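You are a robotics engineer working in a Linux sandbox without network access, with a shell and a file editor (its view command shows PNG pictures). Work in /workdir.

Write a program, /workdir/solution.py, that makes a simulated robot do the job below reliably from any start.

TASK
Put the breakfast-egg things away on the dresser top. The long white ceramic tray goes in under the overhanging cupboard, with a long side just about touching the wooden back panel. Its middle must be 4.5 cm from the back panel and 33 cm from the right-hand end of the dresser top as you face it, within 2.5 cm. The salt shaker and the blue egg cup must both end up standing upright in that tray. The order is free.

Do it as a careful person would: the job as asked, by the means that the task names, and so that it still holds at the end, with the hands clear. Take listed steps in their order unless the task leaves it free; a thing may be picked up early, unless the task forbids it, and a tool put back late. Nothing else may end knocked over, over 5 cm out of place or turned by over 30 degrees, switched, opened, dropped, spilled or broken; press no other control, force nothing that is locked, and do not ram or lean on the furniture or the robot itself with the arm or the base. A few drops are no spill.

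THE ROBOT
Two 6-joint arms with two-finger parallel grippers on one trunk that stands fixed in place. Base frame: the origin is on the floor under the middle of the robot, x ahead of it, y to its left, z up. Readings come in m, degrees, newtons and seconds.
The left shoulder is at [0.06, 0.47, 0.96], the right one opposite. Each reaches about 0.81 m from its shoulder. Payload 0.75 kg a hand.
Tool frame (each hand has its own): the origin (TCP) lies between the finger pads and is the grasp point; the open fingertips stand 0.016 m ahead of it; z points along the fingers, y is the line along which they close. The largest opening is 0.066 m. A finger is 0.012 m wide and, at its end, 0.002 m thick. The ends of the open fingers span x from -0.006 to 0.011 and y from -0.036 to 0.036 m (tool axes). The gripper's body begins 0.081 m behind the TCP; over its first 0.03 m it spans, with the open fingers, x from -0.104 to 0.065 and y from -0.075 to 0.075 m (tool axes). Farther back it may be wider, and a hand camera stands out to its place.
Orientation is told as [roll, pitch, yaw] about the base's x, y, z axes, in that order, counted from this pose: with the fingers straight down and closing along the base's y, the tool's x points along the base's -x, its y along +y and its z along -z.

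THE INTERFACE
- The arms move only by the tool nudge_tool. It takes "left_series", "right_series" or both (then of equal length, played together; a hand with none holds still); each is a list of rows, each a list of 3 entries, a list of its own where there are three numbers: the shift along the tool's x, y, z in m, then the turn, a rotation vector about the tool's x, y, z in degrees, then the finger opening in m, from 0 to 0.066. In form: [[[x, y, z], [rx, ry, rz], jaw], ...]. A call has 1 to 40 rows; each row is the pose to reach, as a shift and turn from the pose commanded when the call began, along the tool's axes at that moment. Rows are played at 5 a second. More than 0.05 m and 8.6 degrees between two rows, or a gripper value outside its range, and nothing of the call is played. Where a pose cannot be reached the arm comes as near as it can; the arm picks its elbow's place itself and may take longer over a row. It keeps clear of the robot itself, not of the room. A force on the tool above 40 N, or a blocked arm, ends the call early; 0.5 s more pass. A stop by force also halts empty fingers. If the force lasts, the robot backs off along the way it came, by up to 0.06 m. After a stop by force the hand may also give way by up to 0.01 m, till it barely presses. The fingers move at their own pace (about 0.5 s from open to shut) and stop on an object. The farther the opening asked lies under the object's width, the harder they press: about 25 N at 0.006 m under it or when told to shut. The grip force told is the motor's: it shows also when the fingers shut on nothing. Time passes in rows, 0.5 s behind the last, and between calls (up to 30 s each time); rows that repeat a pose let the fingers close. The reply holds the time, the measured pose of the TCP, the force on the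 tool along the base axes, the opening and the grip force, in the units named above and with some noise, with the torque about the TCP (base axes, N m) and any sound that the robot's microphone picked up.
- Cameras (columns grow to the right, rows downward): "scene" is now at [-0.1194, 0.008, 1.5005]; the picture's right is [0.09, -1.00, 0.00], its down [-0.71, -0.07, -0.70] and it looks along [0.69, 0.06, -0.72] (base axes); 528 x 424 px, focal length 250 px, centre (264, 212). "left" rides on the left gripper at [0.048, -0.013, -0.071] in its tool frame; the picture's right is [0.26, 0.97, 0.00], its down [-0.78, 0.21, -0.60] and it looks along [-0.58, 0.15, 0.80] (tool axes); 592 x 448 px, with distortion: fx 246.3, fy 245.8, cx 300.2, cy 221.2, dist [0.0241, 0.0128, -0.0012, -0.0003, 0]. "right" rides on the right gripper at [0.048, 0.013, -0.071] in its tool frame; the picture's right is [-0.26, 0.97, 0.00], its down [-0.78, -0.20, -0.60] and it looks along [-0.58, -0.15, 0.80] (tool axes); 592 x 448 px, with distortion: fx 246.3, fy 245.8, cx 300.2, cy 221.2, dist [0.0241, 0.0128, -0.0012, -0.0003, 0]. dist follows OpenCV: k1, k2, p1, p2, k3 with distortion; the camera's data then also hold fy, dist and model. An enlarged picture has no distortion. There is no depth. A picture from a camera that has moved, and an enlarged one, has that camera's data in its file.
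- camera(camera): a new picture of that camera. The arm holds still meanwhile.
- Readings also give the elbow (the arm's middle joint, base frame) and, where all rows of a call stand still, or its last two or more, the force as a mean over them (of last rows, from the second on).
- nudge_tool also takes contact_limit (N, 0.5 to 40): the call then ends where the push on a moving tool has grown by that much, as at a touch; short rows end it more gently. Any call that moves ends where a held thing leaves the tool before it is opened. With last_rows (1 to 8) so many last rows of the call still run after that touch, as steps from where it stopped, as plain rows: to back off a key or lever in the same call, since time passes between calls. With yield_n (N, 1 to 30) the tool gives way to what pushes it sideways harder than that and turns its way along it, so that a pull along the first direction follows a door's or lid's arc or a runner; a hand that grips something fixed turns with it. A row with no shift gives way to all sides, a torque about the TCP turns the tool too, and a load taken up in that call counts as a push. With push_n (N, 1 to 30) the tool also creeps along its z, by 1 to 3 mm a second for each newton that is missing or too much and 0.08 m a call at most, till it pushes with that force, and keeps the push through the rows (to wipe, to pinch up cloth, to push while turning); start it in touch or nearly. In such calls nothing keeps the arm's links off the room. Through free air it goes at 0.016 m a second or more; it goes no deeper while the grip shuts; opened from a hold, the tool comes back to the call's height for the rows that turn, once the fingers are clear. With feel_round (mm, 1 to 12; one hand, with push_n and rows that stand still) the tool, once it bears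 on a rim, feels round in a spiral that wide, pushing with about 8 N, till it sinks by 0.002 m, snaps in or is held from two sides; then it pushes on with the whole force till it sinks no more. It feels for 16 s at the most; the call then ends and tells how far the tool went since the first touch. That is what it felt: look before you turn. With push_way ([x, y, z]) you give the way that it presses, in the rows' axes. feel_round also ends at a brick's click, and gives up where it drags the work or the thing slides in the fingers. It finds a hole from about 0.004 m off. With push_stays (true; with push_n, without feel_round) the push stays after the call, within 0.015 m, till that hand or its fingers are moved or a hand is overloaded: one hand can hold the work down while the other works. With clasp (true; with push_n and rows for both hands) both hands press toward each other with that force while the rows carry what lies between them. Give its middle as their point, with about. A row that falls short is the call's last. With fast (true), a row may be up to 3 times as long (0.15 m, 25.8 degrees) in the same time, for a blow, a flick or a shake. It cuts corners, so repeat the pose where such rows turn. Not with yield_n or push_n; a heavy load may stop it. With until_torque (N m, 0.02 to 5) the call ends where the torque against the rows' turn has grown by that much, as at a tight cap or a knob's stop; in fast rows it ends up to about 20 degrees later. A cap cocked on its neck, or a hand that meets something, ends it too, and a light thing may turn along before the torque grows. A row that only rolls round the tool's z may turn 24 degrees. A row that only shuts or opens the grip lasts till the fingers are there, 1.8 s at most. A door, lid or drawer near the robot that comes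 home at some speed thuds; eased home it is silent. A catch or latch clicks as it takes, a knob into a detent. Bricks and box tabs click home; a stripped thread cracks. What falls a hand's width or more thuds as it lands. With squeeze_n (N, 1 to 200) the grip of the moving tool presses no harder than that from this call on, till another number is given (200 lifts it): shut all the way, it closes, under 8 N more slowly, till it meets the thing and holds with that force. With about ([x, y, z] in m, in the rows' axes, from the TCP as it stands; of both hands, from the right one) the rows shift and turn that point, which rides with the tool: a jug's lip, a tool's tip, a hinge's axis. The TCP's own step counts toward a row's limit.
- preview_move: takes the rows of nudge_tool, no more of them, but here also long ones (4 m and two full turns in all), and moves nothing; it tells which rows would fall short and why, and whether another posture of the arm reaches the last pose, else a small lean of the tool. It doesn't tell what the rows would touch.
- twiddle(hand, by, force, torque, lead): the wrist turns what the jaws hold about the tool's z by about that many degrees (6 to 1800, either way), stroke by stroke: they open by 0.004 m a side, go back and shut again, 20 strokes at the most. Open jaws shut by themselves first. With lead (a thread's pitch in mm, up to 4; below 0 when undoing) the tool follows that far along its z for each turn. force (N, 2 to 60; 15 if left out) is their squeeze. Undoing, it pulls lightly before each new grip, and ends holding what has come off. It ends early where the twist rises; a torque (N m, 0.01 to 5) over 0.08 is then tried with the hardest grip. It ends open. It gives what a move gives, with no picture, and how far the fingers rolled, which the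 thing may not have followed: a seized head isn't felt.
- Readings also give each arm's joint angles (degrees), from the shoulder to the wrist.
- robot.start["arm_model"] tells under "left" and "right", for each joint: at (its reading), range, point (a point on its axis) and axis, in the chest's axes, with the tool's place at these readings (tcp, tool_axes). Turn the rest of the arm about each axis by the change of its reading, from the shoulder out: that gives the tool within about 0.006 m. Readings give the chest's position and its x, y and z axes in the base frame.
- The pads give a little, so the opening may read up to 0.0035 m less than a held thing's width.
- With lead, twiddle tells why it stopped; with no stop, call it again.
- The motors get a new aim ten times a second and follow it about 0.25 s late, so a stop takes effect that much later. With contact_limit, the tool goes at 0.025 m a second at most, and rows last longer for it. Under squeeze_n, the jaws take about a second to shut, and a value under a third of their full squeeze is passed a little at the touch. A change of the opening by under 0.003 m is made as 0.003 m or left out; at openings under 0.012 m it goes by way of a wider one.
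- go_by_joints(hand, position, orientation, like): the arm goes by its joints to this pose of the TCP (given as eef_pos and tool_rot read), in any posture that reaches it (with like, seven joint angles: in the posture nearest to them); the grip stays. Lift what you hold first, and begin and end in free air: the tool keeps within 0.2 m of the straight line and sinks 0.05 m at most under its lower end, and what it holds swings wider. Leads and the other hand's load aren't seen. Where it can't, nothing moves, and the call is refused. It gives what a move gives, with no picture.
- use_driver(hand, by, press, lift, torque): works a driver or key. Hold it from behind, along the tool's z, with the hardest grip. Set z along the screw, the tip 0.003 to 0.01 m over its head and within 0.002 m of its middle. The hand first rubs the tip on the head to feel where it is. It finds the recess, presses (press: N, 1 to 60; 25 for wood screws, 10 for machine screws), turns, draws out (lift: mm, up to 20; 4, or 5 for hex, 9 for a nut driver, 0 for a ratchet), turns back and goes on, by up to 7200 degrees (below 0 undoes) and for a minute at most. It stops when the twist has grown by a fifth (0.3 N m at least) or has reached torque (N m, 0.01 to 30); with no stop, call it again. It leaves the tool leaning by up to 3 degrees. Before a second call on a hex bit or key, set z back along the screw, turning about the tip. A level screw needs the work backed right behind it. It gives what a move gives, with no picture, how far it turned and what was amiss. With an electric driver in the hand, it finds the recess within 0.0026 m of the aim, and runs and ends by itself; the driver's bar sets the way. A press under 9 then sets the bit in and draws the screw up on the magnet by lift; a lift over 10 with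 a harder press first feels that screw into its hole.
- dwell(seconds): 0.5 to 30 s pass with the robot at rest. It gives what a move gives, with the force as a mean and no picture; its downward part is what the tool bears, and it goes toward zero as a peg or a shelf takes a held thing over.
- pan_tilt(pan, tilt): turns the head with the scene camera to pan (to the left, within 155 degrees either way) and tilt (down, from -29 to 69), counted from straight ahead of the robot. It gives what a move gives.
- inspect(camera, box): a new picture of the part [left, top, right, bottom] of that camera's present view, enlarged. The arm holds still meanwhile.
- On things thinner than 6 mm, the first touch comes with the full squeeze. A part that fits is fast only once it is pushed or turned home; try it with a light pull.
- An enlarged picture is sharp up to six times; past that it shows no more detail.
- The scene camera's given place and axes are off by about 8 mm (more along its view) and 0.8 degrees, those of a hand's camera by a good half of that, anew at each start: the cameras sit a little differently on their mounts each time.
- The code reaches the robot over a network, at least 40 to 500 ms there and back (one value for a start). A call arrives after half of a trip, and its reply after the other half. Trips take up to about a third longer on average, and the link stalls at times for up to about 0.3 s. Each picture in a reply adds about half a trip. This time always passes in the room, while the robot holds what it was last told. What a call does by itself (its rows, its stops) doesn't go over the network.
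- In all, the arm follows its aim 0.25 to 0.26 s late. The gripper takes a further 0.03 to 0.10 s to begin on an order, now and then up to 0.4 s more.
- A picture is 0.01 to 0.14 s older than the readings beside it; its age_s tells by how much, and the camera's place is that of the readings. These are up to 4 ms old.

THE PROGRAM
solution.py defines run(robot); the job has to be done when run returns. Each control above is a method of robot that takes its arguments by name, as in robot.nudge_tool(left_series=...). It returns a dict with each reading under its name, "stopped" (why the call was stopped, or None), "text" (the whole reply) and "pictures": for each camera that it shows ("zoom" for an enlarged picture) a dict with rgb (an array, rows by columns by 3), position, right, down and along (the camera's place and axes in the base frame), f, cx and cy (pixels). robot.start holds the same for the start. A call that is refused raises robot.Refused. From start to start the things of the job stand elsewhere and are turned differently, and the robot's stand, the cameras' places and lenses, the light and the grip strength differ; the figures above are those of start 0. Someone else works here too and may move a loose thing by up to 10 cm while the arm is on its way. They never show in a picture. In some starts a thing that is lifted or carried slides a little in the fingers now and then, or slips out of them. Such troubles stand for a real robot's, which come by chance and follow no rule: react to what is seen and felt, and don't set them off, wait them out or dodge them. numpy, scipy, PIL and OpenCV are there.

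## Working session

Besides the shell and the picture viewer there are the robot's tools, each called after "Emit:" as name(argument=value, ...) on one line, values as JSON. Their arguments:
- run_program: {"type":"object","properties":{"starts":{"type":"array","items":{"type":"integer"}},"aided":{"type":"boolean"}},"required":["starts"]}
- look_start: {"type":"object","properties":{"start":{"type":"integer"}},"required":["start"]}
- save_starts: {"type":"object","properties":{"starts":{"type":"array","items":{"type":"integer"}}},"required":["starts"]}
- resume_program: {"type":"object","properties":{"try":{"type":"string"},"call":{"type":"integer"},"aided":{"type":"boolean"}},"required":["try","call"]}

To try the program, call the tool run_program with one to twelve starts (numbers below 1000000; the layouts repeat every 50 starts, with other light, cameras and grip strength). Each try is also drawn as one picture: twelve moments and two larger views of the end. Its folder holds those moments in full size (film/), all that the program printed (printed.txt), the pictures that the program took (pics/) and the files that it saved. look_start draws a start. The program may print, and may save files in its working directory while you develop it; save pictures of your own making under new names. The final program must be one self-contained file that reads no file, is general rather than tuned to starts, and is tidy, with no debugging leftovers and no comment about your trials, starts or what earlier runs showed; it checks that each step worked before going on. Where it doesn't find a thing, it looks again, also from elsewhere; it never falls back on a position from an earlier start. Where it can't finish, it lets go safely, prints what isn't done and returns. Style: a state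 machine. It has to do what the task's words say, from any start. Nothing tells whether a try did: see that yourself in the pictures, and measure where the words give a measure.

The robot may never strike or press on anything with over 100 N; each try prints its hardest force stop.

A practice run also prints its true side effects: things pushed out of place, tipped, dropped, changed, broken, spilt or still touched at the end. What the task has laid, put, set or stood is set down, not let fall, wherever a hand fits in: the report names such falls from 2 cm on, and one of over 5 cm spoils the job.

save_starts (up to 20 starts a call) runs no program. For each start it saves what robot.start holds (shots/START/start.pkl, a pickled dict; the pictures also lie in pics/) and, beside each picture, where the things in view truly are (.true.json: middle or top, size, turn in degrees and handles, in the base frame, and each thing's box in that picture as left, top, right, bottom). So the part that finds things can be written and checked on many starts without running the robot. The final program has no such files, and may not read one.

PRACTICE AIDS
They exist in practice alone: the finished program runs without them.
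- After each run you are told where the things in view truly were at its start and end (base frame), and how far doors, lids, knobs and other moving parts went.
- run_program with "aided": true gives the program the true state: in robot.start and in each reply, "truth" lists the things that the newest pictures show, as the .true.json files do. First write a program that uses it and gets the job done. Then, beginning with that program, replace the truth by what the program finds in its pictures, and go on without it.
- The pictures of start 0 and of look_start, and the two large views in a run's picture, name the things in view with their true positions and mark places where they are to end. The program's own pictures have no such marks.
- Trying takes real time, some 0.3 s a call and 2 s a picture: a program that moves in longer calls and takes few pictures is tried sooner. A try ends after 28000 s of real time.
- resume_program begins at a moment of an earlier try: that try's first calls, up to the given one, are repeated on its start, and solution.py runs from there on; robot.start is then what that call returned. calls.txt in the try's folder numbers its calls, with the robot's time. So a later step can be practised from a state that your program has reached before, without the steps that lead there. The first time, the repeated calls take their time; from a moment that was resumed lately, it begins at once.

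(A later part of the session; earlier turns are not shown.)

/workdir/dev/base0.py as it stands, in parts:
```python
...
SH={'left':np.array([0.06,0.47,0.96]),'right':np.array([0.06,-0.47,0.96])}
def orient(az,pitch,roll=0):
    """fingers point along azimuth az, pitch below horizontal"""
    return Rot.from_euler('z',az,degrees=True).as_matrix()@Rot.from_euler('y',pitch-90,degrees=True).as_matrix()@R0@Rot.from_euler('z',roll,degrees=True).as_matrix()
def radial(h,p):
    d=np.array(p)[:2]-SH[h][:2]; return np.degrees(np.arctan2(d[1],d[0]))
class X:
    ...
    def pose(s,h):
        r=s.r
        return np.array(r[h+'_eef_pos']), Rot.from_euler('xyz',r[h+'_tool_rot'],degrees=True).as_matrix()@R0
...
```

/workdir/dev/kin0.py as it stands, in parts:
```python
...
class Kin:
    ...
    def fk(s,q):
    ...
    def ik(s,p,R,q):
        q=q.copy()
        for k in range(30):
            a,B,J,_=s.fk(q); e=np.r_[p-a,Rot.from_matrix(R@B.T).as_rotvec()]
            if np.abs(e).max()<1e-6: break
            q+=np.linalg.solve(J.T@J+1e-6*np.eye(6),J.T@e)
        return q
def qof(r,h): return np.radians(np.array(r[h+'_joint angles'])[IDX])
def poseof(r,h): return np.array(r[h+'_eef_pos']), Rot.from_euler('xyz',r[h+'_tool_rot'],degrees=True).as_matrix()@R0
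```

```bash
cd /workdir; cat > t.py <<'E'
import pickle,sys; sys.path.insert(0,'dev')
from kin0 import *
np.set_printoptions(suppress=True,linewidth=200)
am,L=pickle.load(open(sys.argv[1],'rb'))
qp=None
for e in L[int(sys.argv[2]):int(sys.argv[3])]:
    h=e['h'];K=Kin({'arm_model':am},h); r=e['r']; q=qof(r,h); a,B=poseof(r,h)
    qm=K.ik(a,B,q); qc=K.ik(e['p'],e['R'],q); J=K.fk(q)[2]
    if qp is None: qp=qc
    print('%-5s'%e['tag'],r['time_s'],'dq',np.degrees(qc-qp).round(1),'e',np.degrees(qm-qc).round(2),((a-e['p'])*1000).round(1),'tau',(J.T@np.r_[r[h+'_force'],r[h+'_ft_torque']]).round(1)[:5]); qp=qc
E
python3 t.py runs/004_start0/log.pkl 0 125
```

```text
gbj   11.3 dq [0. 0. 0. 0. 0. 0.] e [ 0.09  0.08  0.62  0.04 -0.1  -0.18] [-1.6 -0.4 -5.1] tau [0.4 0.1 2.8 0.1 2.1]
up    12.1 dq [ 0.  0. -1.  0.  1. -0.] e [0.11 0.42 0.66 0.03 0.22 0.01] [-2.  -0.6 -9.4] tau [0.4 2.2 6.6 0.1 4.2]
up    12.9 dq [ 0.  0. -1.  0.  1. -0.] e [0.11 0.4  0.57 0.03 0.23 0.01] [-1.8 -0.4 -8.6] tau [0.5 2.4 6.9 0.1 4.4]
up    13.7 dq [ 0.   0.1 -1.1  0.   1.  -0. ] e [ 0.03  0.42  0.85  0.2   0.02 -0.14] [ -1.6  -0.6 -10.4] tau [ 0.9 -0.6  1.7  0.2  1.9]
up    14.5 dq [ 0.   0.1 -1.1  0.   1.  -0. ] e [ 0.04  0.39  0.89  0.18 -0.29 -0.12] [-1.1  0.1 -9.8] tau [-0.1  2.8  6.8  0.   4.3]
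up    15.3 dq [ 0.   0.1 -1.1  0.   1.  -0. ] e [ 0.06  0.23  1.35  0.1  -0.49  0.03] [ -1.6  -0.5 -11.1] tau [0.  3.1 6.6 0.  4. ]
up    16.1 dq [ 0.   0.1 -1.2  0.   1.  -0. ] e [ 0.04  0.24  0.92  0.11 -0.26 -0.  ] [-1.1 -0.2 -8.5] tau [-0.   3.3  7.1  0.   4.5]
up    17.0 dq [ 0.   0.2 -1.2  0.   1.  -0. ] e [ 0.03  0.12  0.89  0.11 -0.22 -0.01] [-1.2 -0.4 -7.2] tau [-0.6  2.7  6.9 -0.1  4.5]
up    17.7 dq [ 0.   0.2 -1.2  0.   1.1 -0. ] e [ 0.06  0.1   1.04  0.09 -0.35  0.03] [-1.3 -0.2 -7.8] tau [-0.2  3.4  7.5 -0.   4.9]
dwell 18.8 dq [ 0.  0. -0. -0.  0.  0.] e [ 0.06  0.15  0.91  0.09 -0.26  0.02] [-1.2 -0.1 -7.5] tau [0.1 2.8 6.7 0.1 4.4]
dwell 20.4 dq [ 0.  0. -0. -0.  0.  0.] e [ 0.02  0.22  0.75  0.12 -0.17 -0.02] [-0.8 -0.1 -7.2] tau [-0.1  2.3  5.9 -0.   4. ]
dwell 25.0 dq [-0. -0.  0.  0. -0. -0.] e [ 0.02  0.24  0.67  0.11 -0.21 -0.02] [-0.6  0.2 -6.8] tau [-0.1  1.7  4.3 -0.   2.9]
up    25.8 dq [-0.  -0.2  1.2 -0.  -1.1  0. ] e [ 0.04  0.44  0.24  0.11  0.11 -0.  ] [-0.5  0.6 -6.4] tau [ 0.3 -3.3 -4.1  0.1 -1.9]
up    26.6 dq [-0.  -0.2  1.2 -0.  -1.   0. ] e [0.06 0.63 0.08 0.1  0.19 0.01] [-0.3  1.1 -7.3] tau [-0.1 -3.2 -4.1  0.  -2. ]
up    27.4 dq [-0.  -0.1  1.2 -0.  -1.   0. ] e [ 0.05  0.75  0.38  0.11 -0.03  0.  ] [ -0.2   1.1 -10.2] tau [-0.  -2.4 -4.  -0.  -2.1]
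up    28.2 dq [-0.  -0.1  1.1 -0.  -1.   0. ] e [ 0.04  0.78  0.4   0.19  0.01 -0.13] [ -0.4   1.  -10.8] tau [-0.  -3.  -4.4 -0.  -2.2]
up    29.0 dq [-0.  -0.1  1.1 -0.  -1.   0. ] e [ 0.02  0.84  0.32  0.21  0.04 -0.16] [ -0.2   1.  -10.8] tau [ 0.4 -2.9 -4.5  0.1 -2.3]
up    29.8 dq [-0.  -0.1  1.1 -0.  -1.   0. ] e [ 0.02  0.94  0.15  0.21  0.2  -0.16] [ -0.2   1.1 -11. ] tau [ 0.2 -2.7 -4.4  0.1 -2.3]
up    30.6 dq [-0. -0.  1. -0. -1.  0.] e [ 0.03  0.95  0.2   0.2   0.14 -0.15] [ -0.3   1.1 -11.3] tau [-0.3 -3.  -4.7 -0.1 -2.4]
up    31.4 dq [-0. -0.  1. -0. -1.  0.] e [ 0.01  1.   -0.08  0.22  0.28 -0.18] [  0.1   1.3 -10. ] tau [ 0.5 -3.3 -4.8  0.1 -2.3]
dwell 32.5 dq [ 0. -0.  0. -0. -0.  0.] e [ 0.    0.98  0.02  0.22  0.19 -0.19] [  0.1   1.2 -10.4] tau [-0.1 -2.4 -4.  -0.  -2. ]
dwell 34.0 dq [ 0. -0.  0. -0. -0.  0.] e [-0.01  0.91  0.2   0.23  0.08 -0.2 ] [  0.    0.9 -10.8] tau [ 0.2 -2.4 -3.4  0.  -1.6]
dwell 38.6 dq [ 0. -0.  0. -0. -0.  0.] e [-0.01  0.98  0.23  0.23  0.08 -0.2 ] [  0.    0.9 -11.7] tau [ 0.1 -1.8 -2.2 -0.  -0.8]
rad   39.4 dq [ 0.  -1.1  1.7 -0.  -0.6  0. ] e [-0.    2.08  0.23  0.14  0.09 -0.13] [  1.1   2.  -22.6] tau [ 1.  -1.2 -5.6  0.3 -3.7]
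rad   40.2 dq [ 0.  -1.1  1.6 -0.  -0.6  0. ] e [-0.04  2.72 -0.08  0.18  0.26 -0.18] [  2.1   2.9 -26.9] tau [ 0.2 -0.5 -6.2 -0.  -4.4]
rad   41.0 dq [ 0.  -1.1  1.6 -0.  -0.5  0. ] e [-0.07  2.69 -0.03  0.26  0.13 -0.33] [  2.3   3.  -26.5] tau [-0.5 -0.6 -6.1 -0.2 -4.1]
rad   41.8 dq [ 0.  -1.1  1.6 -0.  -0.5  0. ] e [-0.09  2.58  0.05  0.28  0.17 -0.36] [  2.1   2.5 -25.8] tau [-0.1 -0.8 -6.3 -0.1 -4.2]
rad   42.5 dq [ 0.  -1.   1.5 -0.  -0.5  0. ] e [-0.11  2.49  0.24  0.29 -0.04 -0.39] [  2.1   2.3 -25.7] tau [-0.1 -0.7 -6.2  0.  -4.1]
rad   43.3 dq [ 0.  -1.   1.5 -0.  -0.5  0. ] e [-0.11  2.52  0.06  0.3   0.22 -0.4 ] [  2.    2.2 -24.9] tau [-0.5 -0.4 -6.1 -0.2 -4. ]
rad   44.1 dq [ 0.  -1.   1.5 -0.  -0.4  0. ] e [-0.1   2.54 -0.17  0.23  0.32 -0.27] [  2.5   2.5 -23.5] tau [-0.1 -0.1 -5.8 -0.  -3.9]
rad   44.9 dq [ 0.  -1.   1.4 -0.  -0.4  0. ] e [-0.12  2.42 -0.02  0.24  0.29 -0.29] [  2.2   2.  -23.2] tau [-0.4 -0.5 -6.  -0.1 -3.9]
dwell 46.0 dq [-0.  0. -0.  0.  0. -0.] e [-0.1   2.35  0.03  0.23  0.31 -0.27] [  1.9   1.8 -22.9] tau [-0.1 -0.4 -5.3 -0.  -3.3]
dwell 47.6 dq [ 0.  0. -0. -0.  0.  0.] e [-0.09  2.25  0.17  0.21  0.17 -0.25] [  1.7   1.7 -22.7] tau [-0.   0.6 -4.2  0.  -3. ]
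dwell 52.2 dq [-0.  0. -0.  0.  0. -0.] e [-0.09  2.22  0.15  0.28  0.23 -0.38] [  1.5   1.7 -22.3] tau [ 0.   1.2 -2.8  0.  -2.2]
rad   53.0 dq [-0.   1.  -1.4  0.   0.4 -0. ] e [-0.03  1.17  0.97  0.15 -0.25 -0.16] [ -0.4  -0.4 -17.6] tau [-0.4  2.7  4.5 -0.1  2.1]
rad   53.8 dq [-0.   1.  -1.5  0.   0.4 -0. ] e [-0.03  0.2   1.01  0.11 -0.32 -0.15] [-1.3 -1.5 -8.6] tau [0.2 1.4 5.7 0.1 3.4]
rad   54.6 dq [-0.   1.  -1.5  0.   0.5 -0. ] e [-0.    0.05  1.06  0.1  -0.21 -0.13] [-1.8 -1.9 -7.7] tau [-0.5  2.1  6.4 -0.1  3.7]
rad   55.4 dq [-0.   1.  -1.5  0.   0.5 -0. ] e [ 0.01  0.01  1.17  0.08 -0.38 -0.1 ] [-1.8 -1.7 -7.8] tau [0.2 2.  6.4 0.1 3.8]
rad   56.2 dq [-0.   1.1 -1.6  0.   0.5 -0. ] e [-0.01  0.04  1.15  0.1  -0.39 -0.13] [-1.5 -1.7 -7.9] tau [-0.   2.4  6.5 -0.   3.8]
rad   57.0 dq [-0.   1.1 -1.6  0.   0.5 -0. ] e [ 0.03 -0.03  1.31 -0.01 -0.48  0.05] [-1.9 -1.8 -8.2] tau [0.4 2.2 6.8 0.1 4.1]
rad   57.8 dq [-0.   1.1 -1.6  0.   0.6 -0. ] e [ 0.06 -0.08  1.27 -0.02 -0.39  0.08] [-2.1 -1.8 -7.6] tau [0.2 2.7 6.7 0.1 4. ]
rad   58.7 dq [-0.   1.1 -1.7  0.   0.6 -0. ] e [ 0.03  0.04  1.2   0.   -0.34  0.04] [-1.7 -1.7 -8.4] tau [-0.2  2.3  6.7 -0.   4.2]
dwell 59.8 dq [-0. -0.  0.  0. -0. -0.] e [ 0.03  0.02  1.21 -0.   -0.43  0.05] [-1.6 -1.5 -8.1] tau [-0.1  2.3  6.5  0.   4. ]
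dwell 61.4 dq [0. 0. 0. 0. 0. 0.] e [ 0.02  0.07  1.1   0.   -0.37  0.03] [-1.4 -1.4 -7.9] tau [-0.1  1.2  5.  -0.   3.3]
dwell 65.9 dq [ 0.  0. -0.  0.  0. -0.] e [ 0.01  0.15  0.94  0.13 -0.39 -0.04] [-1.2 -0.7 -7.5] tau [-0.2  0.7  3.7 -0.1  2.4]
side  66.7 dq [ 0.6  0.  -0.  -0.4  0.   0.7] e [-0.18  0.13  0.96  0.21 -0.4  -0.33] [ 0.1 -1.8 -7.5] tau [-0.4  0.5  3.7  0.   2.7]
side  67.5 dq [ 0.6  0.  -0.  -0.4  0.   0.7] e [-0.26  0.17  0.85  0.28 -0.23 -0.42] [ 0.5 -2.2 -7.4] tau [-0.   2.   5.9  0.1  3.6]
side  68.3 dq [ 0.6  0.  -0.1 -0.4  0.   0.7] e [-0.18  0.06  1.06  0.22 -0.43 -0.32] [-0.1 -2.1 -7.4] tau [-1.1  0.8  3.6 -0.2  2.4]
side  69.1 dq [ 0.6  0.  -0.1 -0.4  0.1  0.7] e [-0.1   0.1   0.95  0.18 -0.37 -0.22] [-0.5 -1.5 -7.2] tau [-0.4  0.9  4.1  0.   2.6]
side  69.8 dq [ 0.6  0.1 -0.1 -0.4  0.1  0.7] e [-0.24 -0.02  1.19  0.27 -0.48 -0.38] [ 0.1 -2.6 -7.4] tau [-0.7  1.6  4.7 -0.   2.8]
side  70.6 dq [ 0.6  0.1 -0.1 -0.4  0.1  0.7] e [-0.21  0.01  1.12  0.27 -0.35 -0.35] [-0.2 -2.5 -7.5] tau [-0.8  1.4  5.  -0.1  3.2]
side  71.4 dq [ 0.6  0.1 -0.1 -0.4  0.1  0.7] e [-0.16  0.14  0.98  0.19 -0.34 -0.33] [-0.1 -1.9 -7.9] tau [-0.3  3.   7.   0.1  4.2]
side  72.2 dq [ 0.6  0.1 -0.2 -0.4  0.1  0.7] e [-0.25  0.11  1.08  0.3  -0.42 -0.38] [ 0.3 -2.3 -8.1] tau [-0.7  2.1  5.5  0.   3.4]
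dwell 73.3 dq [-0.  0. -0.  0.  0. -0.] e [-0.23  0.15  1.    0.3  -0.38 -0.37] [ 0.3 -2.1 -8. ] tau [-0.9  1.5  4.8 -0.1  3.1]
dwell 74.9 dq [-0. -0.  0. -0. -0.  0.] e [-0.22  0.18  0.92  0.29 -0.34 -0.35] [ 0.3 -1.9 -7.9] tau [-0.7  1.   4.5 -0.   3. ]
dwell 79.5 dq [ 0.  0. -0.  0.  0. -0.] e [-0.2   0.24  0.78  0.27 -0.35 -0.33] [ 0.5 -1.4 -7.4] tau [-0.4  0.8  3.7  0.   2.5]
side  80.2 dq [-0.6 -0.1  0.2  0.4 -0.1 -0.7] e [ 0.12  0.42  0.48  0.06 -0.1   0.04] [-1.4  0.5 -7.5] tau [ 0.7 -0.6  0.5  0.2  0.5]
side  81.0 dq [-0.6 -0.1  0.1  0.4 -0.1 -0.7] e [ 0.13  0.42  0.56 -0.01 -0.17 -0.  ] [-1.3  0.5 -7.9] tau [ 1.  -1.3 -0.7  0.2 -0. ]
side  81.8 dq [-0.6 -0.1  0.1  0.4 -0.1 -0.7] e [ 0.06  0.59  0.3  -0.02  0.02  0.02] [-0.4  0.4 -8.1] tau [-0.1 -2.2 -2.1 -0.1 -0.7]
side  82.6 dq [-0.6 -0.1  0.1  0.4 -0.1 -0.7] e [ 0.06  0.68  0.3   0.1   0.02 -0.05] [-0.6  0.7 -9. ] tau [ 0.2 -2.3 -3.7 -0.1 -1.8]
side  83.4 dq [-0.6 -0.   0.1  0.4 -0.1 -0.7] e [ 0.2   0.7   0.3  -0.    0.    0.12] [-1.4  1.4 -9.2] tau [ 1.  -2.5 -3.2  0.2 -1.3]
side  84.2 dq [-0.6 -0.   0.1  0.4 -0.  -0.7] e [ 0.13  0.79  0.19 -0.08  0.13  0.1 ] [-0.6  1.  -9.5] tau [ 0.6 -0.9 -0.3  0.1  0.2]
side  84.9 dq [-0.6 -0.   0.   0.4 -0.  -0.7] e [ 0.17  0.8   0.19 -0.12  0.12  0.15] [-0.8  1.2 -9.6] tau [ 0.2 -2.1 -2.8 -0.  -1.2]
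side  85.7 dq [-0.6 -0.   0.   0.4 -0.  -0.7] e [ 0.16  0.81  0.2  -0.01  0.09  0.07] [-0.9  1.4 -9.8] tau [ 0.2 -2.9 -3.9 -0.  -1.7]
dwell 86.8 dq [-0. -0.  0.  0. -0. -0.] e [ 0.17  0.86  0.14 -0.08  0.2   0.2 ] [ -0.9   1.3 -10.1] tau [ 0.2 -2.  -3.  -0.  -1.4]
dwell 88.3 dq [-0. -0.  0.  0. -0. -0.] e [ 0.16  0.8   0.3  -0.07  0.1   0.19] [ -1.    1.  -10.4] tau [ 0.3 -1.5 -2.1  0.  -0.9]
dwell 92.9 dq [-0. -0.  0.  0. -0. -0.] e [ 0.13  0.87  0.32 -0.05  0.11  0.16] [ -0.8   0.9 -11.3] tau [ 0.  -1.3 -1.4 -0.  -0.4]
rot   93.7 dq [-0.2 -0.   0.   0.9 -0.  -1.5] e [ 0.09  0.86  0.38 -0.05  0.06  0.11] [ -0.5   0.6 -11.5] tau [ 0.7 -0.9 -1.4  0.1 -0.6]
rot   94.5 dq [-0.2  0.  -0.   0.9  0.  -1.5] e [ 0.24  0.85  0.41 -0.24  0.04  0.24] [ -1.3   1.2 -11.6] tau [ 0.1 -1.1 -1.3 -0.  -0.5]
rot   95.4 dq [-0.2  0.  -0.   0.9  0.  -1.5] e [ 0.16  0.84  0.43 -0.14  0.03  0.02] [ -0.9   0.8 -11.6] tau [ 0.1 -0.1  1.  -0.   0.8]
rot   96.3 dq [-0.2  0.  -0.   0.9  0.1 -1.5] e [ 0.26  0.86  0.4  -0.49  0.02  0.45] [ -0.8   0.9 -11.6] tau [ 0.8 -0.4 -0.1  0.1  0.2]
rot   97.0 dq [ 0.2 -0.   0.  -0.9 -0.1  1.5] e [-0.09  0.85  0.42  0.26  0.24 -0.41] [ -0.2  -0.5 -12. ] tau [0.6 1.6 3.8 0.2 2.2]
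rot   97.8 dq [ 0.2 -0.   0.  -0.9 -0.   1.5] e [-0.23  0.88  0.36  0.38  0.26 -0.58] [  0.7  -1.  -12. ] tau [-0.8  0.4  0.9 -0.2  0.5]
rot   98.8 dq [ 0.2 -0.   0.  -0.9 -0.   1.5] e [-0.27  0.88  0.35  0.33  0.27 -0.57] [  1.2  -1.4 -11.9] tau [-0.6  1.7  3.4 -0.1  1.9]
rot   99.6 dq [ 0.2  0.  -0.  -0.9  0.   1.5] e [-0.22  0.9   0.3   0.28  0.29 -0.57] [  1.   -1.1 -11.8] tau [-0.2 -0.8 -1.   0.  -0.4]
rot   100.4 dq [-0.4 -0.  -0.   1.2 -0.  -0.4] e [ 0.15  0.93  0.27 -0.17  0.27 -0.09] [ -0.8   0.6 -11.9] tau [ 0.2 -0.   0.3 -0.   0.3]
rot   101.1 dq [-0.4  0.   0.   1.2  0.  -0.4] e [ 0.24  0.98  0.2  -0.43  0.36  0.23] [ -0.9   0.7 -12. ] tau [ 0.3 -0.6 -0.3  0.   0.1]
rot   101.9 dq [-0.4  0.   0.   1.2  0.  -0.4] e [ 0.16  0.95  0.24 -0.33  0.3   0.04] [ -0.5   0.4 -11.9] tau [ 0.9 -1.  -1.5  0.2 -0.7]
rot   102.7 dq [-0.4  0.   0.   1.2  0.  -0.4] e [ 0.22  0.91  0.32 -0.32  0.2   0.01] [ -1.    0.8 -11.9] tau [ 0.1 -1.3 -1.7 -0.  -0.7]
rot   103.5 dq [ 0.4 -0.  -0.  -1.2 -0.   0.4] e [-0.16  0.88  0.44  0.23  0.07 -0.38] [  0.7  -0.6 -12.1] tau [-0.6 -0.6 -0.7 -0.1 -0.4]
rot   104.3 dq [ 0.4 -0.  -0.  -1.2 -0.   0.4] e [-0.26  0.9   0.43  0.49  0.11 -0.54] [  0.9  -0.8 -12.3] tau [-0.1  0.1  0.3  0.   0.1]
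rot   105.1 dq [ 0.4 -0.  -0.  -1.2 -0.   0.4] e [-0.23  0.84  0.54  0.42 -0.01 -0.4 ] [  0.8  -0.8 -12.3] tau [-0.4 -0.7 -0.7 -0.1 -0.2]
rot   105.9 dq [ 0.4  0.   0.  -1.2  0.   0.4] e [-0.18  0.86  0.49  0.28  0.04 -0.28] [  0.7  -0.7 -12.3] tau [-0.2  0.5  1.2 -0.   0.7]
rot   106.7 dq [-0.   0.7 -1.4  0.   1.7 -0. ] e [-0.05  0.25  1.24 -0.03 -0.38 -0.16] [ -0.8  -1.9 -10.6] tau [-0.3  2.6  6.4  0.   3.9]
rot   107.4 dq [-0.   0.7 -1.4  0.   1.7 -0. ] e [-0.05  0.27  0.79 -0.06  0.04 -0.05] [-0.6 -1.9 -8.4] tau [-0.6  2.1  6.7 -0.1  4.4]
rot   108.2 dq [-0.   0.7 -1.5  0.   1.8 -0. ] e [-0.03  0.01  1.28  0.1  -0.49 -0.02] [-1.3 -1.6 -8.2] tau [-0.3  2.4  6.7 -0.1  4.3]
rot   109.0 dq [-0.   0.7 -1.5  0.   1.8 -0. ] e [-0.02 -0.02  1.24  0.01 -0.41  0.05] [-1.2 -1.8 -7.7] tau [ 0.   2.9  7.3 -0.   4.7]
rot   109.9 dq [ 0.  -0.7  1.5 -0.  -1.8  0. ] e [-0.03  0.71 -0.25  0.14  0.93 -0.05] [-0.6 -0.7 -7.1] tau [-1.  -1.2 -0.7 -0.2  0.2]
rot   110.7 dq [ 0.  -0.7  1.5 -0.  -1.8  0. ] e [-0.01  1.35  0.07  0.11  0.38 -0.02] [  0.4   0.8 -14.8] tau [-0.1 -2.2 -5.  -0.  -3. ]
rot   111.4 dq [ 0.  -0.7  1.4 -0.  -1.7  0. ] e [-0.05  2.08 -0.15  0.02  0.57 -0.18] [  1.6   1.3 -21. ] tau [-0.2 -1.5 -5.8 -0.1 -3.8]
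rot   112.2 dq [ 0.  -0.7  1.4 -0.  -1.7  0. ] e [-0.    2.66 -0.   -0.14  0.34 -0.05] [  2.2   2.1 -27.5] tau [ 0.3 -1.1 -6.6  0.1 -4.6]
rnd7  114.3 dq [ 1.2  0.1 -1.  -0.8  1.   1.5] e [-0.1   2.48  0.92 -0.07 -0.19 -0.21] [  2.    0.7 -31.2] tau [-0.4  5.4  4.   0.   0.9]
dwell 115.8 dq [-0.  0. -0.  0.  0. -0.] e [-0.09  2.44  0.8  -0.08 -0.13 -0.19] [  2.    0.9 -30.1] tau [-0.8  4.6  3.1 -0.2  0.5]
rnd7  117.8 dq [-1.2 -0.1  1.   0.8 -1.  -1.5] e [ 0.25  2.45  0.06 -0.31  0.3   0.25] [  0.4   3.1 -25.7] tau [ 0.3 -1.1 -6.4 -0.  -4.4]
dwell 119.4 dq [-0. -0.  0.  0. -0. -0.] e [ 0.23  2.33  0.27 -0.3   0.11  0.23] [  0.4   2.8 -25.6] tau [ 0.5 -1.  -5.8  0.  -4. ]
rnd7  121.4 dq [-0.7  0.1 -1.6  0.5  1.6 -0.9] e [ 0.19  2.3   1.22 -0.19 -0.41  0.13] [ -0.2   2.  -31.1] tau [0.1 5.2 3.9 0.  1. ]
dwell 123.0 dq [ 0.  0. -0. -0.  0. -0.] e [ 0.15  2.23  1.05 -0.16 -0.28  0.08] [  0.1   1.8 -29.5] tau [0.6 4.5 3.3 0.1 0.7]
rnd7  125.0 dq [ 0.7 -0.1  1.6 -0.5 -1.6  0.9] e [-0.15  2.2   0.19 -0.06  0.11 -0.23] [  2.9   0.9 -23.8] tau [-0.2 -1.  -5.7 -0.  -3.9]
dwell 126.5 dq [ 0. -0.  0. -0. -0.  0.] e [-0.12  2.16  0.31 -0.08  0.03 -0.19] [  2.6   0.9 -24.1] tau [-0.7 -0.7 -5.2 -0.2 -3.6]
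rnd7  128.5 dq [-0.3  0.  -0.9  0.2  0.8 -0.4] e [ 0.14  2.17  0.83 -0.26 -0.19  0.14] [  0.4   1.7 -27.4] tau [0.2 4.6 4.6 0.1 1.7]
dwell 130.1 dq [ 0.  0. -0.  0.  0. -0.] e [ 0.15  2.1   0.78 -0.26 -0.17  0.14] [  0.4   1.7 -26.4] tau [0.6 4.4 3.8 0.2 1.1]
rnd7  132.1 dq [ 0.3 -0.   0.9 -0.2 -0.8  0.4] e [-0.1   2.04  0.06 -0.1   0.2  -0.16] [  2.5   1.1 -21.4] tau [-0.3 -1.4 -5.4 -0.1 -3.5]
dwell 133.7 dq [-0.  0. -0.  0.  0. -0.] e [-0.08  2.01  0.12 -0.11  0.17 -0.14] [  2.3   1.1 -21.5] tau [ 0.  -1.3 -4.9  0.  -3.1]
rnd6  135.4 dq [-2.9 -4.4  6.2  2.  -1.8 -3.5] e [ 0.14  2.43  0.3  -0.21  0.06  0.13] [  1.2   2.5 -25.9] tau [ 0.6  0.1 -5.7  0.1 -4. ]
dwell 137.0 dq [-0.  0. -0.  0.  0. -0.] e [ 0.12  2.36  0.41 -0.2   0.03  0.1 ] [  1.1   2.1 -25.9] tau [ 0.6  0.  -5.3  0.1 -3.7]
rnd6  138.8 dq [ 2.9  4.4 -6.2 -2.   1.8  3.5] e [-0.11  0.08  1.14 -0.01 -0.32 -0.23] [-0.5 -2.4 -8.4] tau [-0.5  1.6  6.2 -0.   4.1]
dwell 140.3 dq [-0.  0. -0.  0.  0. -0.] e [-0.06  0.09  1.01 -0.05 -0.3  -0.17] [-0.6 -1.9 -7.6] tau [-0.8  2.   5.9 -0.1  3.7]
rnd4  141.7 dq [ 2.3  0.1 -0.3 -1.6  0.3  2.8] e [-0.06  0.22  0.8  -0.01 -0.11 -0.17] [-0.5 -1.6 -7.7] tau [-0.5  2.   5.9 -0.   3.6]
dwell 143.3 dq [-0.  0. -0.  0.  0. -0.] e [-0.05  0.2   0.8  -0.02 -0.2  -0.15] [-0.4 -1.4 -7.4] tau [-0.8  1.8  5.5 -0.1  3.4]
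rnd4  144.7 dq [-2.3 -0.1  0.3  1.6 -0.3 -2.8] e [ 0.11  0.43  0.32 -0.15  0.16  0.02] [-0.9 -0.1 -6.9] tau [ 0.3 -1.8 -1.9  0.  -0.5]
dwell 146.3 dq [-0. -0.  0. -0. -0.  0.] e [ 0.06  0.43  0.41 -0.12  0.06 -0.03] [-0.6 -0.3 -7.4] tau [-0.2 -2.5 -2.4 -0.1 -0.7]
rnd5  147.8 dq [ 1.  -6.7  9.9 -0.8 -3.2  1.3] e [-0.28  2.59 -0.05  0.03  0.26 -0.45] [  4.1   1.  -24.8] tau [-0.9 -0.6 -6.3 -0.3 -4.1]
dwell 149.4 dq [-0.  0. -0.  0.  0. -0.] e [-0.27  2.52  0.05  0.02  0.23 -0.43] [  3.8   0.8 -24.8] tau [-0.6  0.  -5.3 -0.2 -3.6]
rnd5  151.0 dq [-1.   6.7 -9.9  0.8  3.2 -1.3] e [ 0.07  0.09  1.24 -0.13 -0.43 -0.01] [-1.6 -1.5 -9. ] tau [0.2 2.1 6.6 0.  4.2]
dwell 152.6 dq [-0.  0. -0.  0.  0. -0.] e [ 0.06  0.1   1.17 -0.13 -0.46 -0.03] [-1.3 -1.3 -8.5] tau [0.5 2.5 6.5 0.1 3.9]
rnd6  154.4 dq [ 3.5  0.4 -3.5 -2.3  3.2  4. ] e [-0.09  0.19  0.88 -0.09 -0.16 -0.14] [ 0.1 -1.8 -7.9] tau [-0.3  2.3  6.5  0.1  4.2]
dwell 155.9 dq [-0.  0. -0.  0.  0. -0.] e [-0.05  0.17  0.87 -0.12 -0.23 -0.09] [-0.  -1.5 -7.5] tau [0.  2.4 6.5 0.2 4.1]
rnd6  157.7 dq [-3.5 -0.4  3.5  2.3 -3.2 -4. ] e [ 0.14  0.67 -0.04 -0.17  0.27  0.05] [-0.4  0.9 -7. ] tau [ 0.9 -3.4 -4.1  0.1 -1.7]
dwell 159.3 dq [-0. -0.  0.  0. -0. -0.] e [ 0.13  0.62  0.19 -0.17  0.09  0.05] [-0.5  0.7 -7.8] tau [ 0.5 -3.2 -3.6  0.  -1.4]
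rnd7  161.3 dq [  3.7 -11.3  15.2  -2.8  -3.7   4.8] e [-0.12  2.4   0.01 -0.08  0.21 -0.18] [  3.    2.  -22.3] tau [-0.  -0.9 -6.  -0.1 -3.7]
dwell 162.8 dq [ 0. -0.  0. -0. -0.  0.] e [-0.06  2.29  0.21 -0.13  0.12 -0.09] [  2.3   1.8 -22.6] tau [-0.2  0.1 -5.2 -0.2 -3.5]
rnd7  164.8 dq [ -3.7  11.3 -15.2   2.8   3.7  -4.8] e [ 0.21  0.15  1.17 -0.23 -0.41  0.16] [-2.3 -0.6 -9.1] tau [0.4 2.3 6.5 0.1 4. ]
dwell 166.4 dq [-0.  0. -0.  0.  0. -0.] e [ 0.19  0.19  1.04 -0.22 -0.43  0.14] [-1.9 -0.3 -8.6] tau [0.1 2.6 6.1 0.  3.6]
rnd5  168.0 dq [ 0.1  0.5 -6.9  0.   6.4 -0. ] e [ 0.08  0.16  1.16 -0.26 -0.41  0.21] [-0.7 -0.9 -9.1] tau [0.1 3.  7.2 0.  4.6]
dwell 169.6 dq [ 0.  0. -0.  0.  0. -0.] e [ 0.08  0.2   1.01 -0.25 -0.31  0.21] [-0.6 -0.8 -8.7] tau [-0.3  2.7  6.6 -0.1  4.3]
```

```bash
cd /workdir; cat > dev/ex3.py <<'E'
def run(robot):
    x=X(robot); rng=np.random.default_rng(int(x.r['left_eef_pos'][1]*1e4))
    log=[]; cmd={}
    def rec(r,h,tag): log.append(dict(h=h,p=cmd[h][0].copy(),R=cmd[h][1].copy(),tag=tag,r={k:v for k,v in r.items() if k not in('pictures','truth')}))
    for h in ('left','right'):
        p,R=x.pose(h)
        r=robot.go_by_joints(hand=h,position=list(p),orientation=x.r[h+'_tool_rot'],like=x.r[h+'_joint angles']); cmd[h]=(p,R); rec(r,h,'sync')
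        print(x.r[h+'_eef_pos'],r[h+'_eef_pos'],r['time_s'])
    def to(h,p1,R1,step=0.03):
        p,R=cmd[h]; dp=R.T@(p1-p); rv=Rot.from_matrix(R.T@R1).as_rotvec(degrees=True)
        n=int(max(np.linalg.norm(dp)/step,np.linalg.norm(rv)/6))+1
        r=robot.nudge_tool(**{h+'_series':[[list(dp*k/n),list(rv*k/n),0.066] for k in range(1,n+1)]})
        cmd[h]=(p1,R1)
        if r['stopped']:
            print(r['stopped'],p1); x.r=r; cmd[h]=x.pose(h)
        else: rec(r,h,'mv')
    park={'left':np.array([0.28,0.55,1.10]),'right':np.array([0.28,-0.45,1.10])}
    for h in park: to(h,park[h],orient(0,90))
    for h in park:
        for k in range(26):
            while True:
                p=np.array([rng.uniform(0.3,0.66 if h=='left' else 0.52),rng.uniform(-0.1,0.25) if h=='left' else rng.uniform(-0.13,0.15),rng.uniform(1.03,1.07)])
                R=orient(radial(h,p)*rng.uniform(0.3,1),rng.uniform(40,70))
                w=np.linalg.norm(p-0.2*R[:,2]-SH[h])
                if w<0.585: break
            to(h,p,R)
        to(h,np.array([0.33,0.2 if h=='left' else -0.15,1.08]),orient(0,70)); to(h,park[h],orient(0,90))
    pickle.dump((robot.start['arm_model'],log),open('log.pkl','wb'))
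E
cat dev/base0.py dev/ex3.py > solution.py
```

```text
(no output)
```

Emit:
run_program(starts=[1,2,7,12], aided=true)

```text
start 1: the program ran to its end; ended at 122 s after 60 calls; force stops 0; side effects: none; picture: runs/005_start1/film.png
truly, at the start (base frame, m): boiled potato dish middle [0.378, 0.188, 0.902], turned 0.0 degrees; dresser top top [0.536, 0.5, 0.89], turned -90.0 degrees; salt shaker middle [0.367, 0.036, 0.934], turned 21.0 degrees; egg cup middle [0.547, -0.055, 0.916], turned 48.0 degrees; right dresser drawer middle [0.476, 0.2, 0.774], slid to 0.0 (shut 0.0, open 0.272); wine glass middle [0.598, 0.132, 1.334], turned -77.0 degrees; wine glass middle [0.601, 0.232, 1.334], turned -103.0 degrees; wine glass middle [0.602, 0.032, 1.334], turned -81.0 degrees; wine glass middle [0.601, 0.342, 1.334], turned -104.0 degrees
truly, at the end (base frame, m): boiled potato dish middle [0.378, 0.188, 0.902], turned 0.0 degrees; dresser top top [0.536, 0.5, 0.89], turned -90.0 degrees; salt shaker middle [0.367, 0.036, 0.934], turned 21.0 degrees; egg cup middle [0.547, -0.055, 0.916], turned 48.0 degrees; tea caddy lid middle [0.596, 0.53, 0.995], turned to -0.0 degrees (shut 0.0, open 100.0); pasta caddy lid middle [0.596, 0.68, 1.015], turned to -0.0 degrees (shut 0.0, open 100.0); tea caddy middle [0.599, 0.53, 0.94], turned -90.0 degrees; pasta caddy middle [0.599, 0.68, 0.95], turned -90.0 degrees; green coffee cup middle [0.592, 0.66, 1.292], turned -91.0 degrees; wine glass middle [0.598, 0.44, 1.334], turned -95.0 degrees; ironing board middle [0.38, -0.762, 0.439], turned -90.0 degrees; sugar caddy lid middle [0.597, 0.83, 0.995], turned to -0.0 degrees (shut 0.0, open 100.0)
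truly, parts that move: right dresser drawer slides from 0 (shut) to 272 (open) mm: 0 at the start, 0 to 0 on the way, 0 at the end; tea caddy lid turns from 0 (shut) to 100 (open) degrees: -0 at the start, -0 to -0 on the way, -0 at the end; pasta caddy lid turns from 0 (shut) to 100 (open) degrees: -0 at the start, -0 to -0 on the way, -0 at the end; sugar caddy lid turns from 0 (shut) to 100 (open) degrees: -0 at the start, -0 to -0 on the way, -0 at the end
[0.2984, 0.1911, 1.0938] [0.2984, 0.1909, 1.0929] 0.9
[0.289, -0.025, 1.0918] [0.2895, -0.024, 1.086] 1.9

start 2: the program ran to its end; ended at 106 s after 60 calls; force stops 0; side effects: none; picture: runs/005_start2/film.png
truly, at the start (base frame, m): boiled potato dish middle [0.513, 0.057, 0.902], turned 0.0 degrees; dresser top top [0.536, 0.4, 0.89], turned -90.0 degrees; salt shaker middle [0.357, -0.082, 0.934], turned -154.0 degrees; egg cup middle [0.572, -0.112, 0.916], turned 82.0 degrees; right dresser drawer middle [0.476, 0.1, 0.774], slid to 0.0 (shut 0.0, open 0.272); wine glass middle [0.601, 0.132, 1.334], turned -103.0 degrees; wine glass middle [0.601, 0.242, 1.334], turned -104.0 degrees; wine glass middle [0.598, 0.032, 1.334], turned -77.0 degrees; tea caddy lid middle [0.647, 0.349, 0.995], turned to -0.0 degrees (shut 0.0, open 100.0); wine glass middle [0.598, 0.34, 1.334], turned -95.0 degrees; tea caddy middle [0.65, 0.349, 0.94], turned -90.0 degrees; wine glass middle [0.602, -0.068, 1.334], turned -81.0 degrees
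truly, at the end (base frame, m): boiled potato dish middle [0.513, 0.057, 0.902], turned 0.0 degrees; dresser top top [0.536, 0.4, 0.89], turned -90.0 degrees; salt shaker middle [0.357, -0.082, 0.934], turned -154.0 degrees; egg cup middle [0.572, -0.112, 0.916], turned 82.0 degrees; green coffee cup middle [0.592, 0.56, 1.292], turned -91.0 degrees; pasta caddy lid middle [0.647, 0.499, 1.015], turned to -0.0 degrees (shut 0.0, open 100.0); sugar caddy lid middle [0.648, 0.649, 0.995], turned to -0.0 degrees (shut 0.0, open 100.0); pasta caddy middle [0.65, 0.499, 0.95], turned -90.0 degrees; left dresser drawer middle [0.476, 0.7, 0.774], slid to 0.0 (shut 0.0, open 0.272); sugar caddy middle [0.65, 0.649, 0.94], turned -90.0 degrees; tea caddy lid middle [0.647, 0.349, 0.995], turned to -0.0 degrees (shut 0.0, open 100.0); green coffee cup middle [0.669, 0.562, 1.292], turned -94.0 degrees; flour caddy lid middle [0.648, 0.799, 1.045], turned to -0.0 degrees (shut 0.0, open 100.0)
truly, parts that move: right dresser drawer slides from 0 (shut) to 272 (open) mm: 0 at the start, 0 to 0 on the way, 0 at the end; tea caddy lid turns from 0 (shut) to 100 (open) degrees: -0 at the start, -0 to -0 on the way, -0 at the end; pasta caddy lid turns from 0 (shut) to 100 (open) degrees: -0 at the start, -0 to -0 on the way, -0 at the end; sugar caddy lid turns from 0 (shut) to 100 (open) degrees: -0 at the start, -0 to -0 on the way, -0 at the end; left dresser drawer slides from 0 (shut) to 272 (open) mm: 0 at the start, 0 to 0 on the way, 0 at the end; flour caddy lid turns from 0 (shut) to 100 (open) degrees: -0 at the start, -0 to -0 on the way, -0 at the end
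[0.3181, 0.1573, 1.0934] [0.3183, 0.1569, 1.0922] 0.8
[0.2657, -0.1167, 1.0933] [0.2659, -0.1161, 1.0925] 1.6

start 7: the program ran to its end; ended at 121 s after 60 calls; force stops 0; side effects: none; picture: runs/005_start7/film.png
truly, at the start (base frame, m): boiled potato dish middle [0.399, 0.194, 0.902], turned 0.0 degrees; dresser top top [0.536, 0.4, 0.89], turned -90.0 degrees; salt shaker middle [0.392, -0.083, 0.934], turned -73.0 degrees; egg cup middle [0.523, -0.089, 0.916], turned -100.0 degrees; wine glass middle [0.601, 0.132, 1.334], turned -103.0 degrees; wine glass middle [0.601, 0.242, 1.334], turned -104.0 degrees; right dresser drawer middle [0.476, 0.1, 0.774], slid to 0.0 (shut 0.0, open 0.272); wine glass middle [0.598, 0.032, 1.334], turned -77.0 degrees; wine glass middle [0.598, 0.34, 1.334], turned -95.0 degrees; wine glass middle [0.602, -0.068, 1.334], turned -81.0 degrees; tea caddy lid middle [0.647, 0.407, 0.995], turned to -0.0 degrees (shut 0.0, open 100.0)
truly, at the end (base frame, m): boiled potato dish middle [0.399, 0.194, 0.902], turned 0.0 degrees; dresser top top [0.536, 0.4, 0.89], turned -90.0 degrees; salt shaker middle [0.392, -0.083, 0.934], turned -73.0 degrees; egg cup middle [0.523, -0.089, 0.916], turned -100.0 degrees; green coffee cup middle [0.592, 0.56, 1.292], turned -91.0 degrees; pasta caddy lid middle [0.647, 0.557, 1.015], turned to -0.0 degrees (shut 0.0, open 100.0); pasta caddy middle [0.65, 0.557, 0.95], turned -90.0 degrees; tea caddy lid middle [0.647, 0.407, 0.995], turned to -0.0 degrees (shut 0.0, open 100.0); left dresser drawer middle [0.476, 0.7, 0.774], slid to 0.0 (shut 0.0, open 0.272); sugar caddy lid middle [0.648, 0.707, 0.995], turned to -0.0 degrees (shut 0.0, open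 100.0); saucer middle [0.634, 0.699, 1.274], turned -93.0 degrees; saucer middle [0.634, 0.699, 1.281], turned -93.0 degrees; tea caddy middle [0.65, 0.407, 0.94], turned -90.0 degrees; saucer middle [0.634, 0.699, 1.288], turned -93.0 degrees; saucer middle [0.634, 0.699, 1.295], turned -93.0 degrees; green coffee cup middle [0.669, 0.562, 1.292], turned -94.0 degrees
truly, parts that move: right dresser drawer slides from 0 (shut) to 272 (open) mm: 0 at the start, 0 to 0 on the way, 0 at the end; tea caddy lid turns from 0 (shut) to 100 (open) degrees: -0 at the start, -0 to -0 on the way, -0 at the end; left dresser drawer slides from 0 (shut) to 272 (open) mm: 0 at the start, 0 to 0 on the way, 0 at the end; sugar caddy lid turns from 0 (shut) to 100 (open) degrees: -0 at the start, -0 to -0 on the way, -0 at the end; pasta caddy lid turns from 0 (shut) to 100 (open) degrees: -0 at the start, -0 to -0 on the way, -0 at the end
[0.3138, 0.1638, 1.1151] [0.3138, 0.1635, 1.1141] 0.9
[0.2809, -0.0722, 1.0917] [0.2813, -0.0717, 1.0895] 1.8

start 12: the program ran to its end; ended at 130 s after 60 calls; force stops 0; side effects: none; picture: runs/005_start12/film.png
truly, at the start (base frame, m): boiled potato dish middle [0.408, 0.039, 0.902], turned 0.0 degrees; dresser top top [0.536, 0.4, 0.89], turned -90.0 degrees; salt shaker middle [0.351, -0.158, 0.934], turned 130.0 degrees; egg cup middle [0.551, -0.07, 0.916], turned -121.0 degrees; right dresser drawer middle [0.476, 0.1, 0.774], slid to 0.0 (shut 0.0, open 0.272); wine glass middle [0.602, -0.068, 1.334], turned -81.0 degrees; wine glass middle [0.598, 0.032, 1.334], turned -77.0 degrees; wine glass middle [0.601, 0.133, 1.334], turned -103.0 degrees; wine glass middle [0.601, 0.242, 1.334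], turned -104.0 degrees
truly, at the end (base frame, m): boiled potato dish middle [0.408, 0.039, 0.902], turned 0.0 degrees; dresser top top [0.536, 0.4, 0.89], turned -90.0 degrees; salt shaker middle [0.351, -0.158, 0.934], turned 130.0 degrees; egg cup middle [0.551, -0.07, 0.916], turned -121.0 degrees; pasta caddy lid middle [0.579, 0.58, 1.015], turned to -0.0 degrees (shut 0.0, open 100.0); tea caddy lid middle [0.579, 0.43, 0.995], turned to -0.0 degrees (shut 0.0, open 100.0); pasta caddy middle [0.582, 0.58, 0.95], turned -90.0 degrees; sugar caddy lid middle [0.579, 0.73, 0.995], turned to -0.0 degrees (shut 0.0, open 100.0); tea caddy middle [0.582, 0.43, 0.94], turned -90.0 degrees; green coffee cup middle [0.591, 0.56, 1.292], turned -91.0 degrees; sugar caddy middle [0.582, 0.73, 0.94], turned -90.0 degrees; left dresser drawer middle [0.476, 0.7, 0.774], slid to 0.0 (shut 0.0, open 0.272); saucer middle [0.634, 0.699, 1.274], turned -93.0 degrees; saucer middle [0.634, 0.699, 1.281], turned -93.0 degrees; saucer middle [0.634, 0.699, 1.288], turned -93.0 degrees; saucer middle [0.634, 0.699, 1.295], turned -93.0 degrees
truly, parts that move: right dresser drawer slides from 0 (shut) to 272 (open) mm: 0 at the start, 0 to 0 on the way, 0 at the end; pasta caddy lid turns from 0 (shut) to 100 (open) degrees: -0 at the start, -0 to -0 on the way, -0 at the end; tea caddy lid turns from 0 (shut) to 100 (open) degrees: -0 at the start, -0 to -0 on the way, -0 at the end; sugar caddy lid turns from 0 (shut) to 100 (open) degrees: -0 at the start, -0 to -0 on the way, -0 at the end; left dresser drawer slides from 0 (shut) to 272 (open) mm: 0 at the start, 0 to 0 on the way, 0 at the end
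[0.2771, 0.0866, 1.0925] [0.2771, 0.0864, 1.0913] 1.0
[0.2698, -0.1063, 1.1156] [0.2695, -0.1058, 1.1138] 2.1
```

```bash
cd /workdir; cat > t.py <<'E'
import pickle,sys; sys.path.insert(0,'dev')
from kin0 import *
np.set_printoptions(suppress=True,linewidth=200)
ALL=[]
for s in (1,2,7,12):
  am,L=pickle.load(open(f'runs/005_start{s}/log.pkl','rb'))
  for h in('left','right'):
    K=Kin({'arm_model':am},h); prev=None; D=[]
    for e in L:
        if e['h']!=h: continue
        r=e['r']; q=qof(r,h); a,B=poseof(r,h)
        qm=K.ik(a,B,q); qc=K.ik(e['p'],e['R'],q); p,R,J,P=K.fk(qm)
        if prev is not None:
            # joint motion over the last part of the line
            out=[]
            for f in (0.5,0.9):
                pm=prev[0]+f*(e['p']-prev[0]); Rm=prev[1]@Rot.from_rotvec(f*Rot.from_matrix(prev[1].T@e['R']).as_rotvec()).as_matrix()
                out.append(np.degrees(qc-K.ik(pm,Rm,qc)))
            # levers
            g=lambda i,pts,ms: sum(m*np.cross(K_ax[i],x-P[i])[2] for x,m in zip(pts,ms))
            K_ax=J[3:].T
            hand=P[4]+R[:,2]*0.1
            D.append(np.r_[np.degrees(qm-qc),out[0],out[1],-np.cross(K_ax[1],P[2]-P[1])[2],-np.cross(K_ax[2],P[4]-P[2])[2],-np.cross(K_ax[2],hand-P[4])[2],-np.cross(K_ax[4],hand-P[4])[2],-np.cross(K_ax[3],hand-P[4])[2]])
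        prev=(e['p'],e['R'])
    D=np.array(D); ALL.append(D)
    txt=[]
    for j in range(6):
        th=[1,3,1.5,1,1,1][j]
        for sg in (1,-1):
            m=(D[:,6+j]*sg>th)&(D[:,12+j]*sg>0)
            txt.append('%5.2f±%.2f'%(D[m,j].mean(),D[m,j].std()))
        txt.append('|')
    print(s,h[0],' '.join(txt))
D=np.vstack(ALL)
for j in range(6):
  for sg in (1,-1):
    th=[1,3,1.5,1,1,1][j]
    m=(D[:,6+j]*sg>th)&(D[:,12+j]*sg>0)
    A={0:[],1:[18,19,20],2:[19,20],3:[22],4:[21],5:[]}[j]
    X=np.c_[np.ones(m.sum()),D[m][:,A]]; c=np.linalg.lstsq(X,D[m,j],rcond=None)[0]
    print(j,sg,m.sum(),c.round(2),(X@c-D[m,j]).std().round(2),D[m,j].std().round(2))
print(D[:,18:].mean(0),D[:,18:].std(0))
E
python3 t.py
```

```text
1 l -0.22±0.16  0.27±0.16 |  0.12±0.27  2.08±0.35 | -0.15±0.27  1.15±0.53 | -0.14±0.20  0.34±0.30 | -0.46±0.28  0.45±0.34 | -0.25±0.34  0.30±0.21 |
1 r -0.19±0.16  0.23±0.21 |  0.06±0.30  2.17±0.61 | -0.09±0.36  1.11±0.46 | -0.23±0.22  0.32±0.44 | -0.42±0.29  0.41±0.37 | -0.11±0.50  0.39±0.25 |
2 l -0.21±0.14  0.27±0.21 | -0.04±0.22  2.16±0.39 | -0.21±0.18  1.29±0.51 | -0.23±0.13  0.50±0.30 | -0.43±0.29  0.57±0.15 | -0.29±0.32  0.40±0.24 |
2 r -0.18±0.17  0.26±0.14 |  0.08±0.22  1.95±0.40 | -0.04±0.32  1.09±0.36 | -0.29±0.15  0.49±0.30 | -0.38±0.24  0.46±0.33 | -0.30±0.30  0.27±0.17 |
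7 l -0.16±0.11  0.24±0.17 |  0.10±0.21  2.13±0.29 | -0.12±0.14  1.15±0.31 | -0.22±0.37  0.29±0.25 | -0.29±0.27  0.39±0.21 | -0.23±0.24  0.28±0.39 |
7 r -0.15±0.06  0.17±0.14 |  0.17±0.14  1.99±0.56 | -0.23±0.20  1.22±0.23 | -0.16±0.20  0.34±0.20 | -0.35±0.20  0.54±0.26 | -0.23±0.17  0.25±0.21 |
12 l -0.21±0.12  0.22±0.14 |  0.02±0.18  2.24±0.18 | -0.12±0.24  1.24±0.34 | -0.34±0.26  0.28±0.17 | -0.33±0.20  0.45±0.26 | -0.20±0.30  0.38±0.27 |
12 r -0.13±0.12  0.33±0.15 |  0.03±0.42  1.98±0.52 | -0.07±0.27  1.39±0.50 | -0.30±0.22  0.45±0.27 | -0.29±0.27  0.66±0.40 | -0.27±0.22  0.40±0.27 |
0 1 94 [-0.18] 0.14 0.14
0 -1 115 [0.24] 0.17 0.17
1 1 96 [-2.97  0.68  8.67  6.61] 0.24 0.26
1 -1 77 [ 3.29  5.27 -5.99  4.06] 0.18 0.46
2 1 84 [-2.06  7.05 -2.95] 0.26 0.27
2 -1 113 [-6.47 25.54  1.06] 0.41 0.42
3 1 96 [-0.28  2.76] 0.23 0.23
3 -1 101 [0.1  9.77] 0.28 0.31
4 1 125 [-0.4   0.99] 0.26 0.26
4 -1 78 [0.21 5.22] 0.3 0.31
5 1 109 [-0.24] 0.32 0.32
5 -1 108 [0.34] 0.27 0.27
[0.12061888 0.29661809 0.04711809 0.04271609 0.02060558] [0.07886664 0.00429793 0.01828296 0.01743376 0.01438382]
```

```bash
cd /workdir; cat > t.py <<'E'
import pickle,sys; sys.path.insert(0,'dev')
from kin0 import *
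np.set_printoptions(suppress=True,linewidth=200)
D=[]
for s in (1,2,7,12):
  am,L=pickle.load(open(f'runs/005_start{s}/log.pkl','rb'))
  pb={}
  for e in L:
    h=e['h'];r=e['r']; b=r[h+'_joint angles'][3]-11.3
    D.append((b,np.linalg.norm(r[h+'_force']),b-pb.get(h,b),s)); pb[h]=b
D=np.array(sorted(D)); print(D[:45].round(1))
E
python3 t.py
```

```text
[[ 10.5  25.1   0.    1. ]
 [ 32.1  30.8 -13.    1. ]
 [ 33.6  25.5 -11.8   1. ]
 [ 33.7  27.2 -25.1   1. ]
 [ 34.3  25.5 -25.5   1. ]
 [ 34.4  28.9 -39.5   2. ]
 [ 35.3  25.   -0.9   1. ]
 [ 35.9  21.9  -0.3  12. ]
 [ 36.2  24.2 -64.3   1. ]
 [ 36.2  24.4 -59.8  12. ]
 [ 36.7  29.6  -5.2   7. ]
 [ 37.   23.9 -59.6  12. ]
 [ 39.9  29.2 -11.9   7. ]
 [ 40.   21.1 -28.6  12. ]
 [ 40.4  26.5 -12.5   7. ]
 [ 41.   26.  -46.8   2. ]
 [ 41.3  24.6 -10.2   7. ]
 [ 41.9  28.8  -6.    7. ]
 [ 42.    4.4   0.    7. ]
 [ 42.3  22.1 -31.3  12. ]
 [ 42.3  24.2  -2.   12. ]
 [ 42.4  24.6 -15.6   7. ]
 [ 42.5  30.  -45.2  12. ]
 [ 43.2  27.2 -14.4   7. ]
 [ 43.4  23.  -14.1   2. ]
 [ 43.4  25.  -67.1   2. ]
 [ 44.3  20.4 -19.7  12. ]
 [ 45.1  24.8 -35.8   1. ]
 [ 45.4  18.2 -30.7   1. ]
 [ 45.6  27.3  11.9   1. ]
 [ 45.9  26.9 -26.7   7. ]
 [ 47.3  28.5 -35.5  12. ]
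 [ 47.5  25.5 -24.4   7. ]
 [ 47.7  22.4 -36.1   1. ]
 [ 47.8   4.7   0.   12. ]
 [ 47.8  25.4  -9.8   7. ]
 [ 47.9  26.1 -44.7   7. ]
 [ 48.   21.6 -26.5  12. ]
 [ 48.   21.9 -12.    1. ]
 [ 48.3  20.4  -3.1   1. ]
 [ 48.6  24.8  -6.3   7. ]
 [ 48.9   3.9   0.   12. ]
 [ 49.4  25.6 -26.2  12. ]
 [ 49.6  22.8 -33.3   2. ]
 [ 49.8  20.1 -34.2  12. ]]
```

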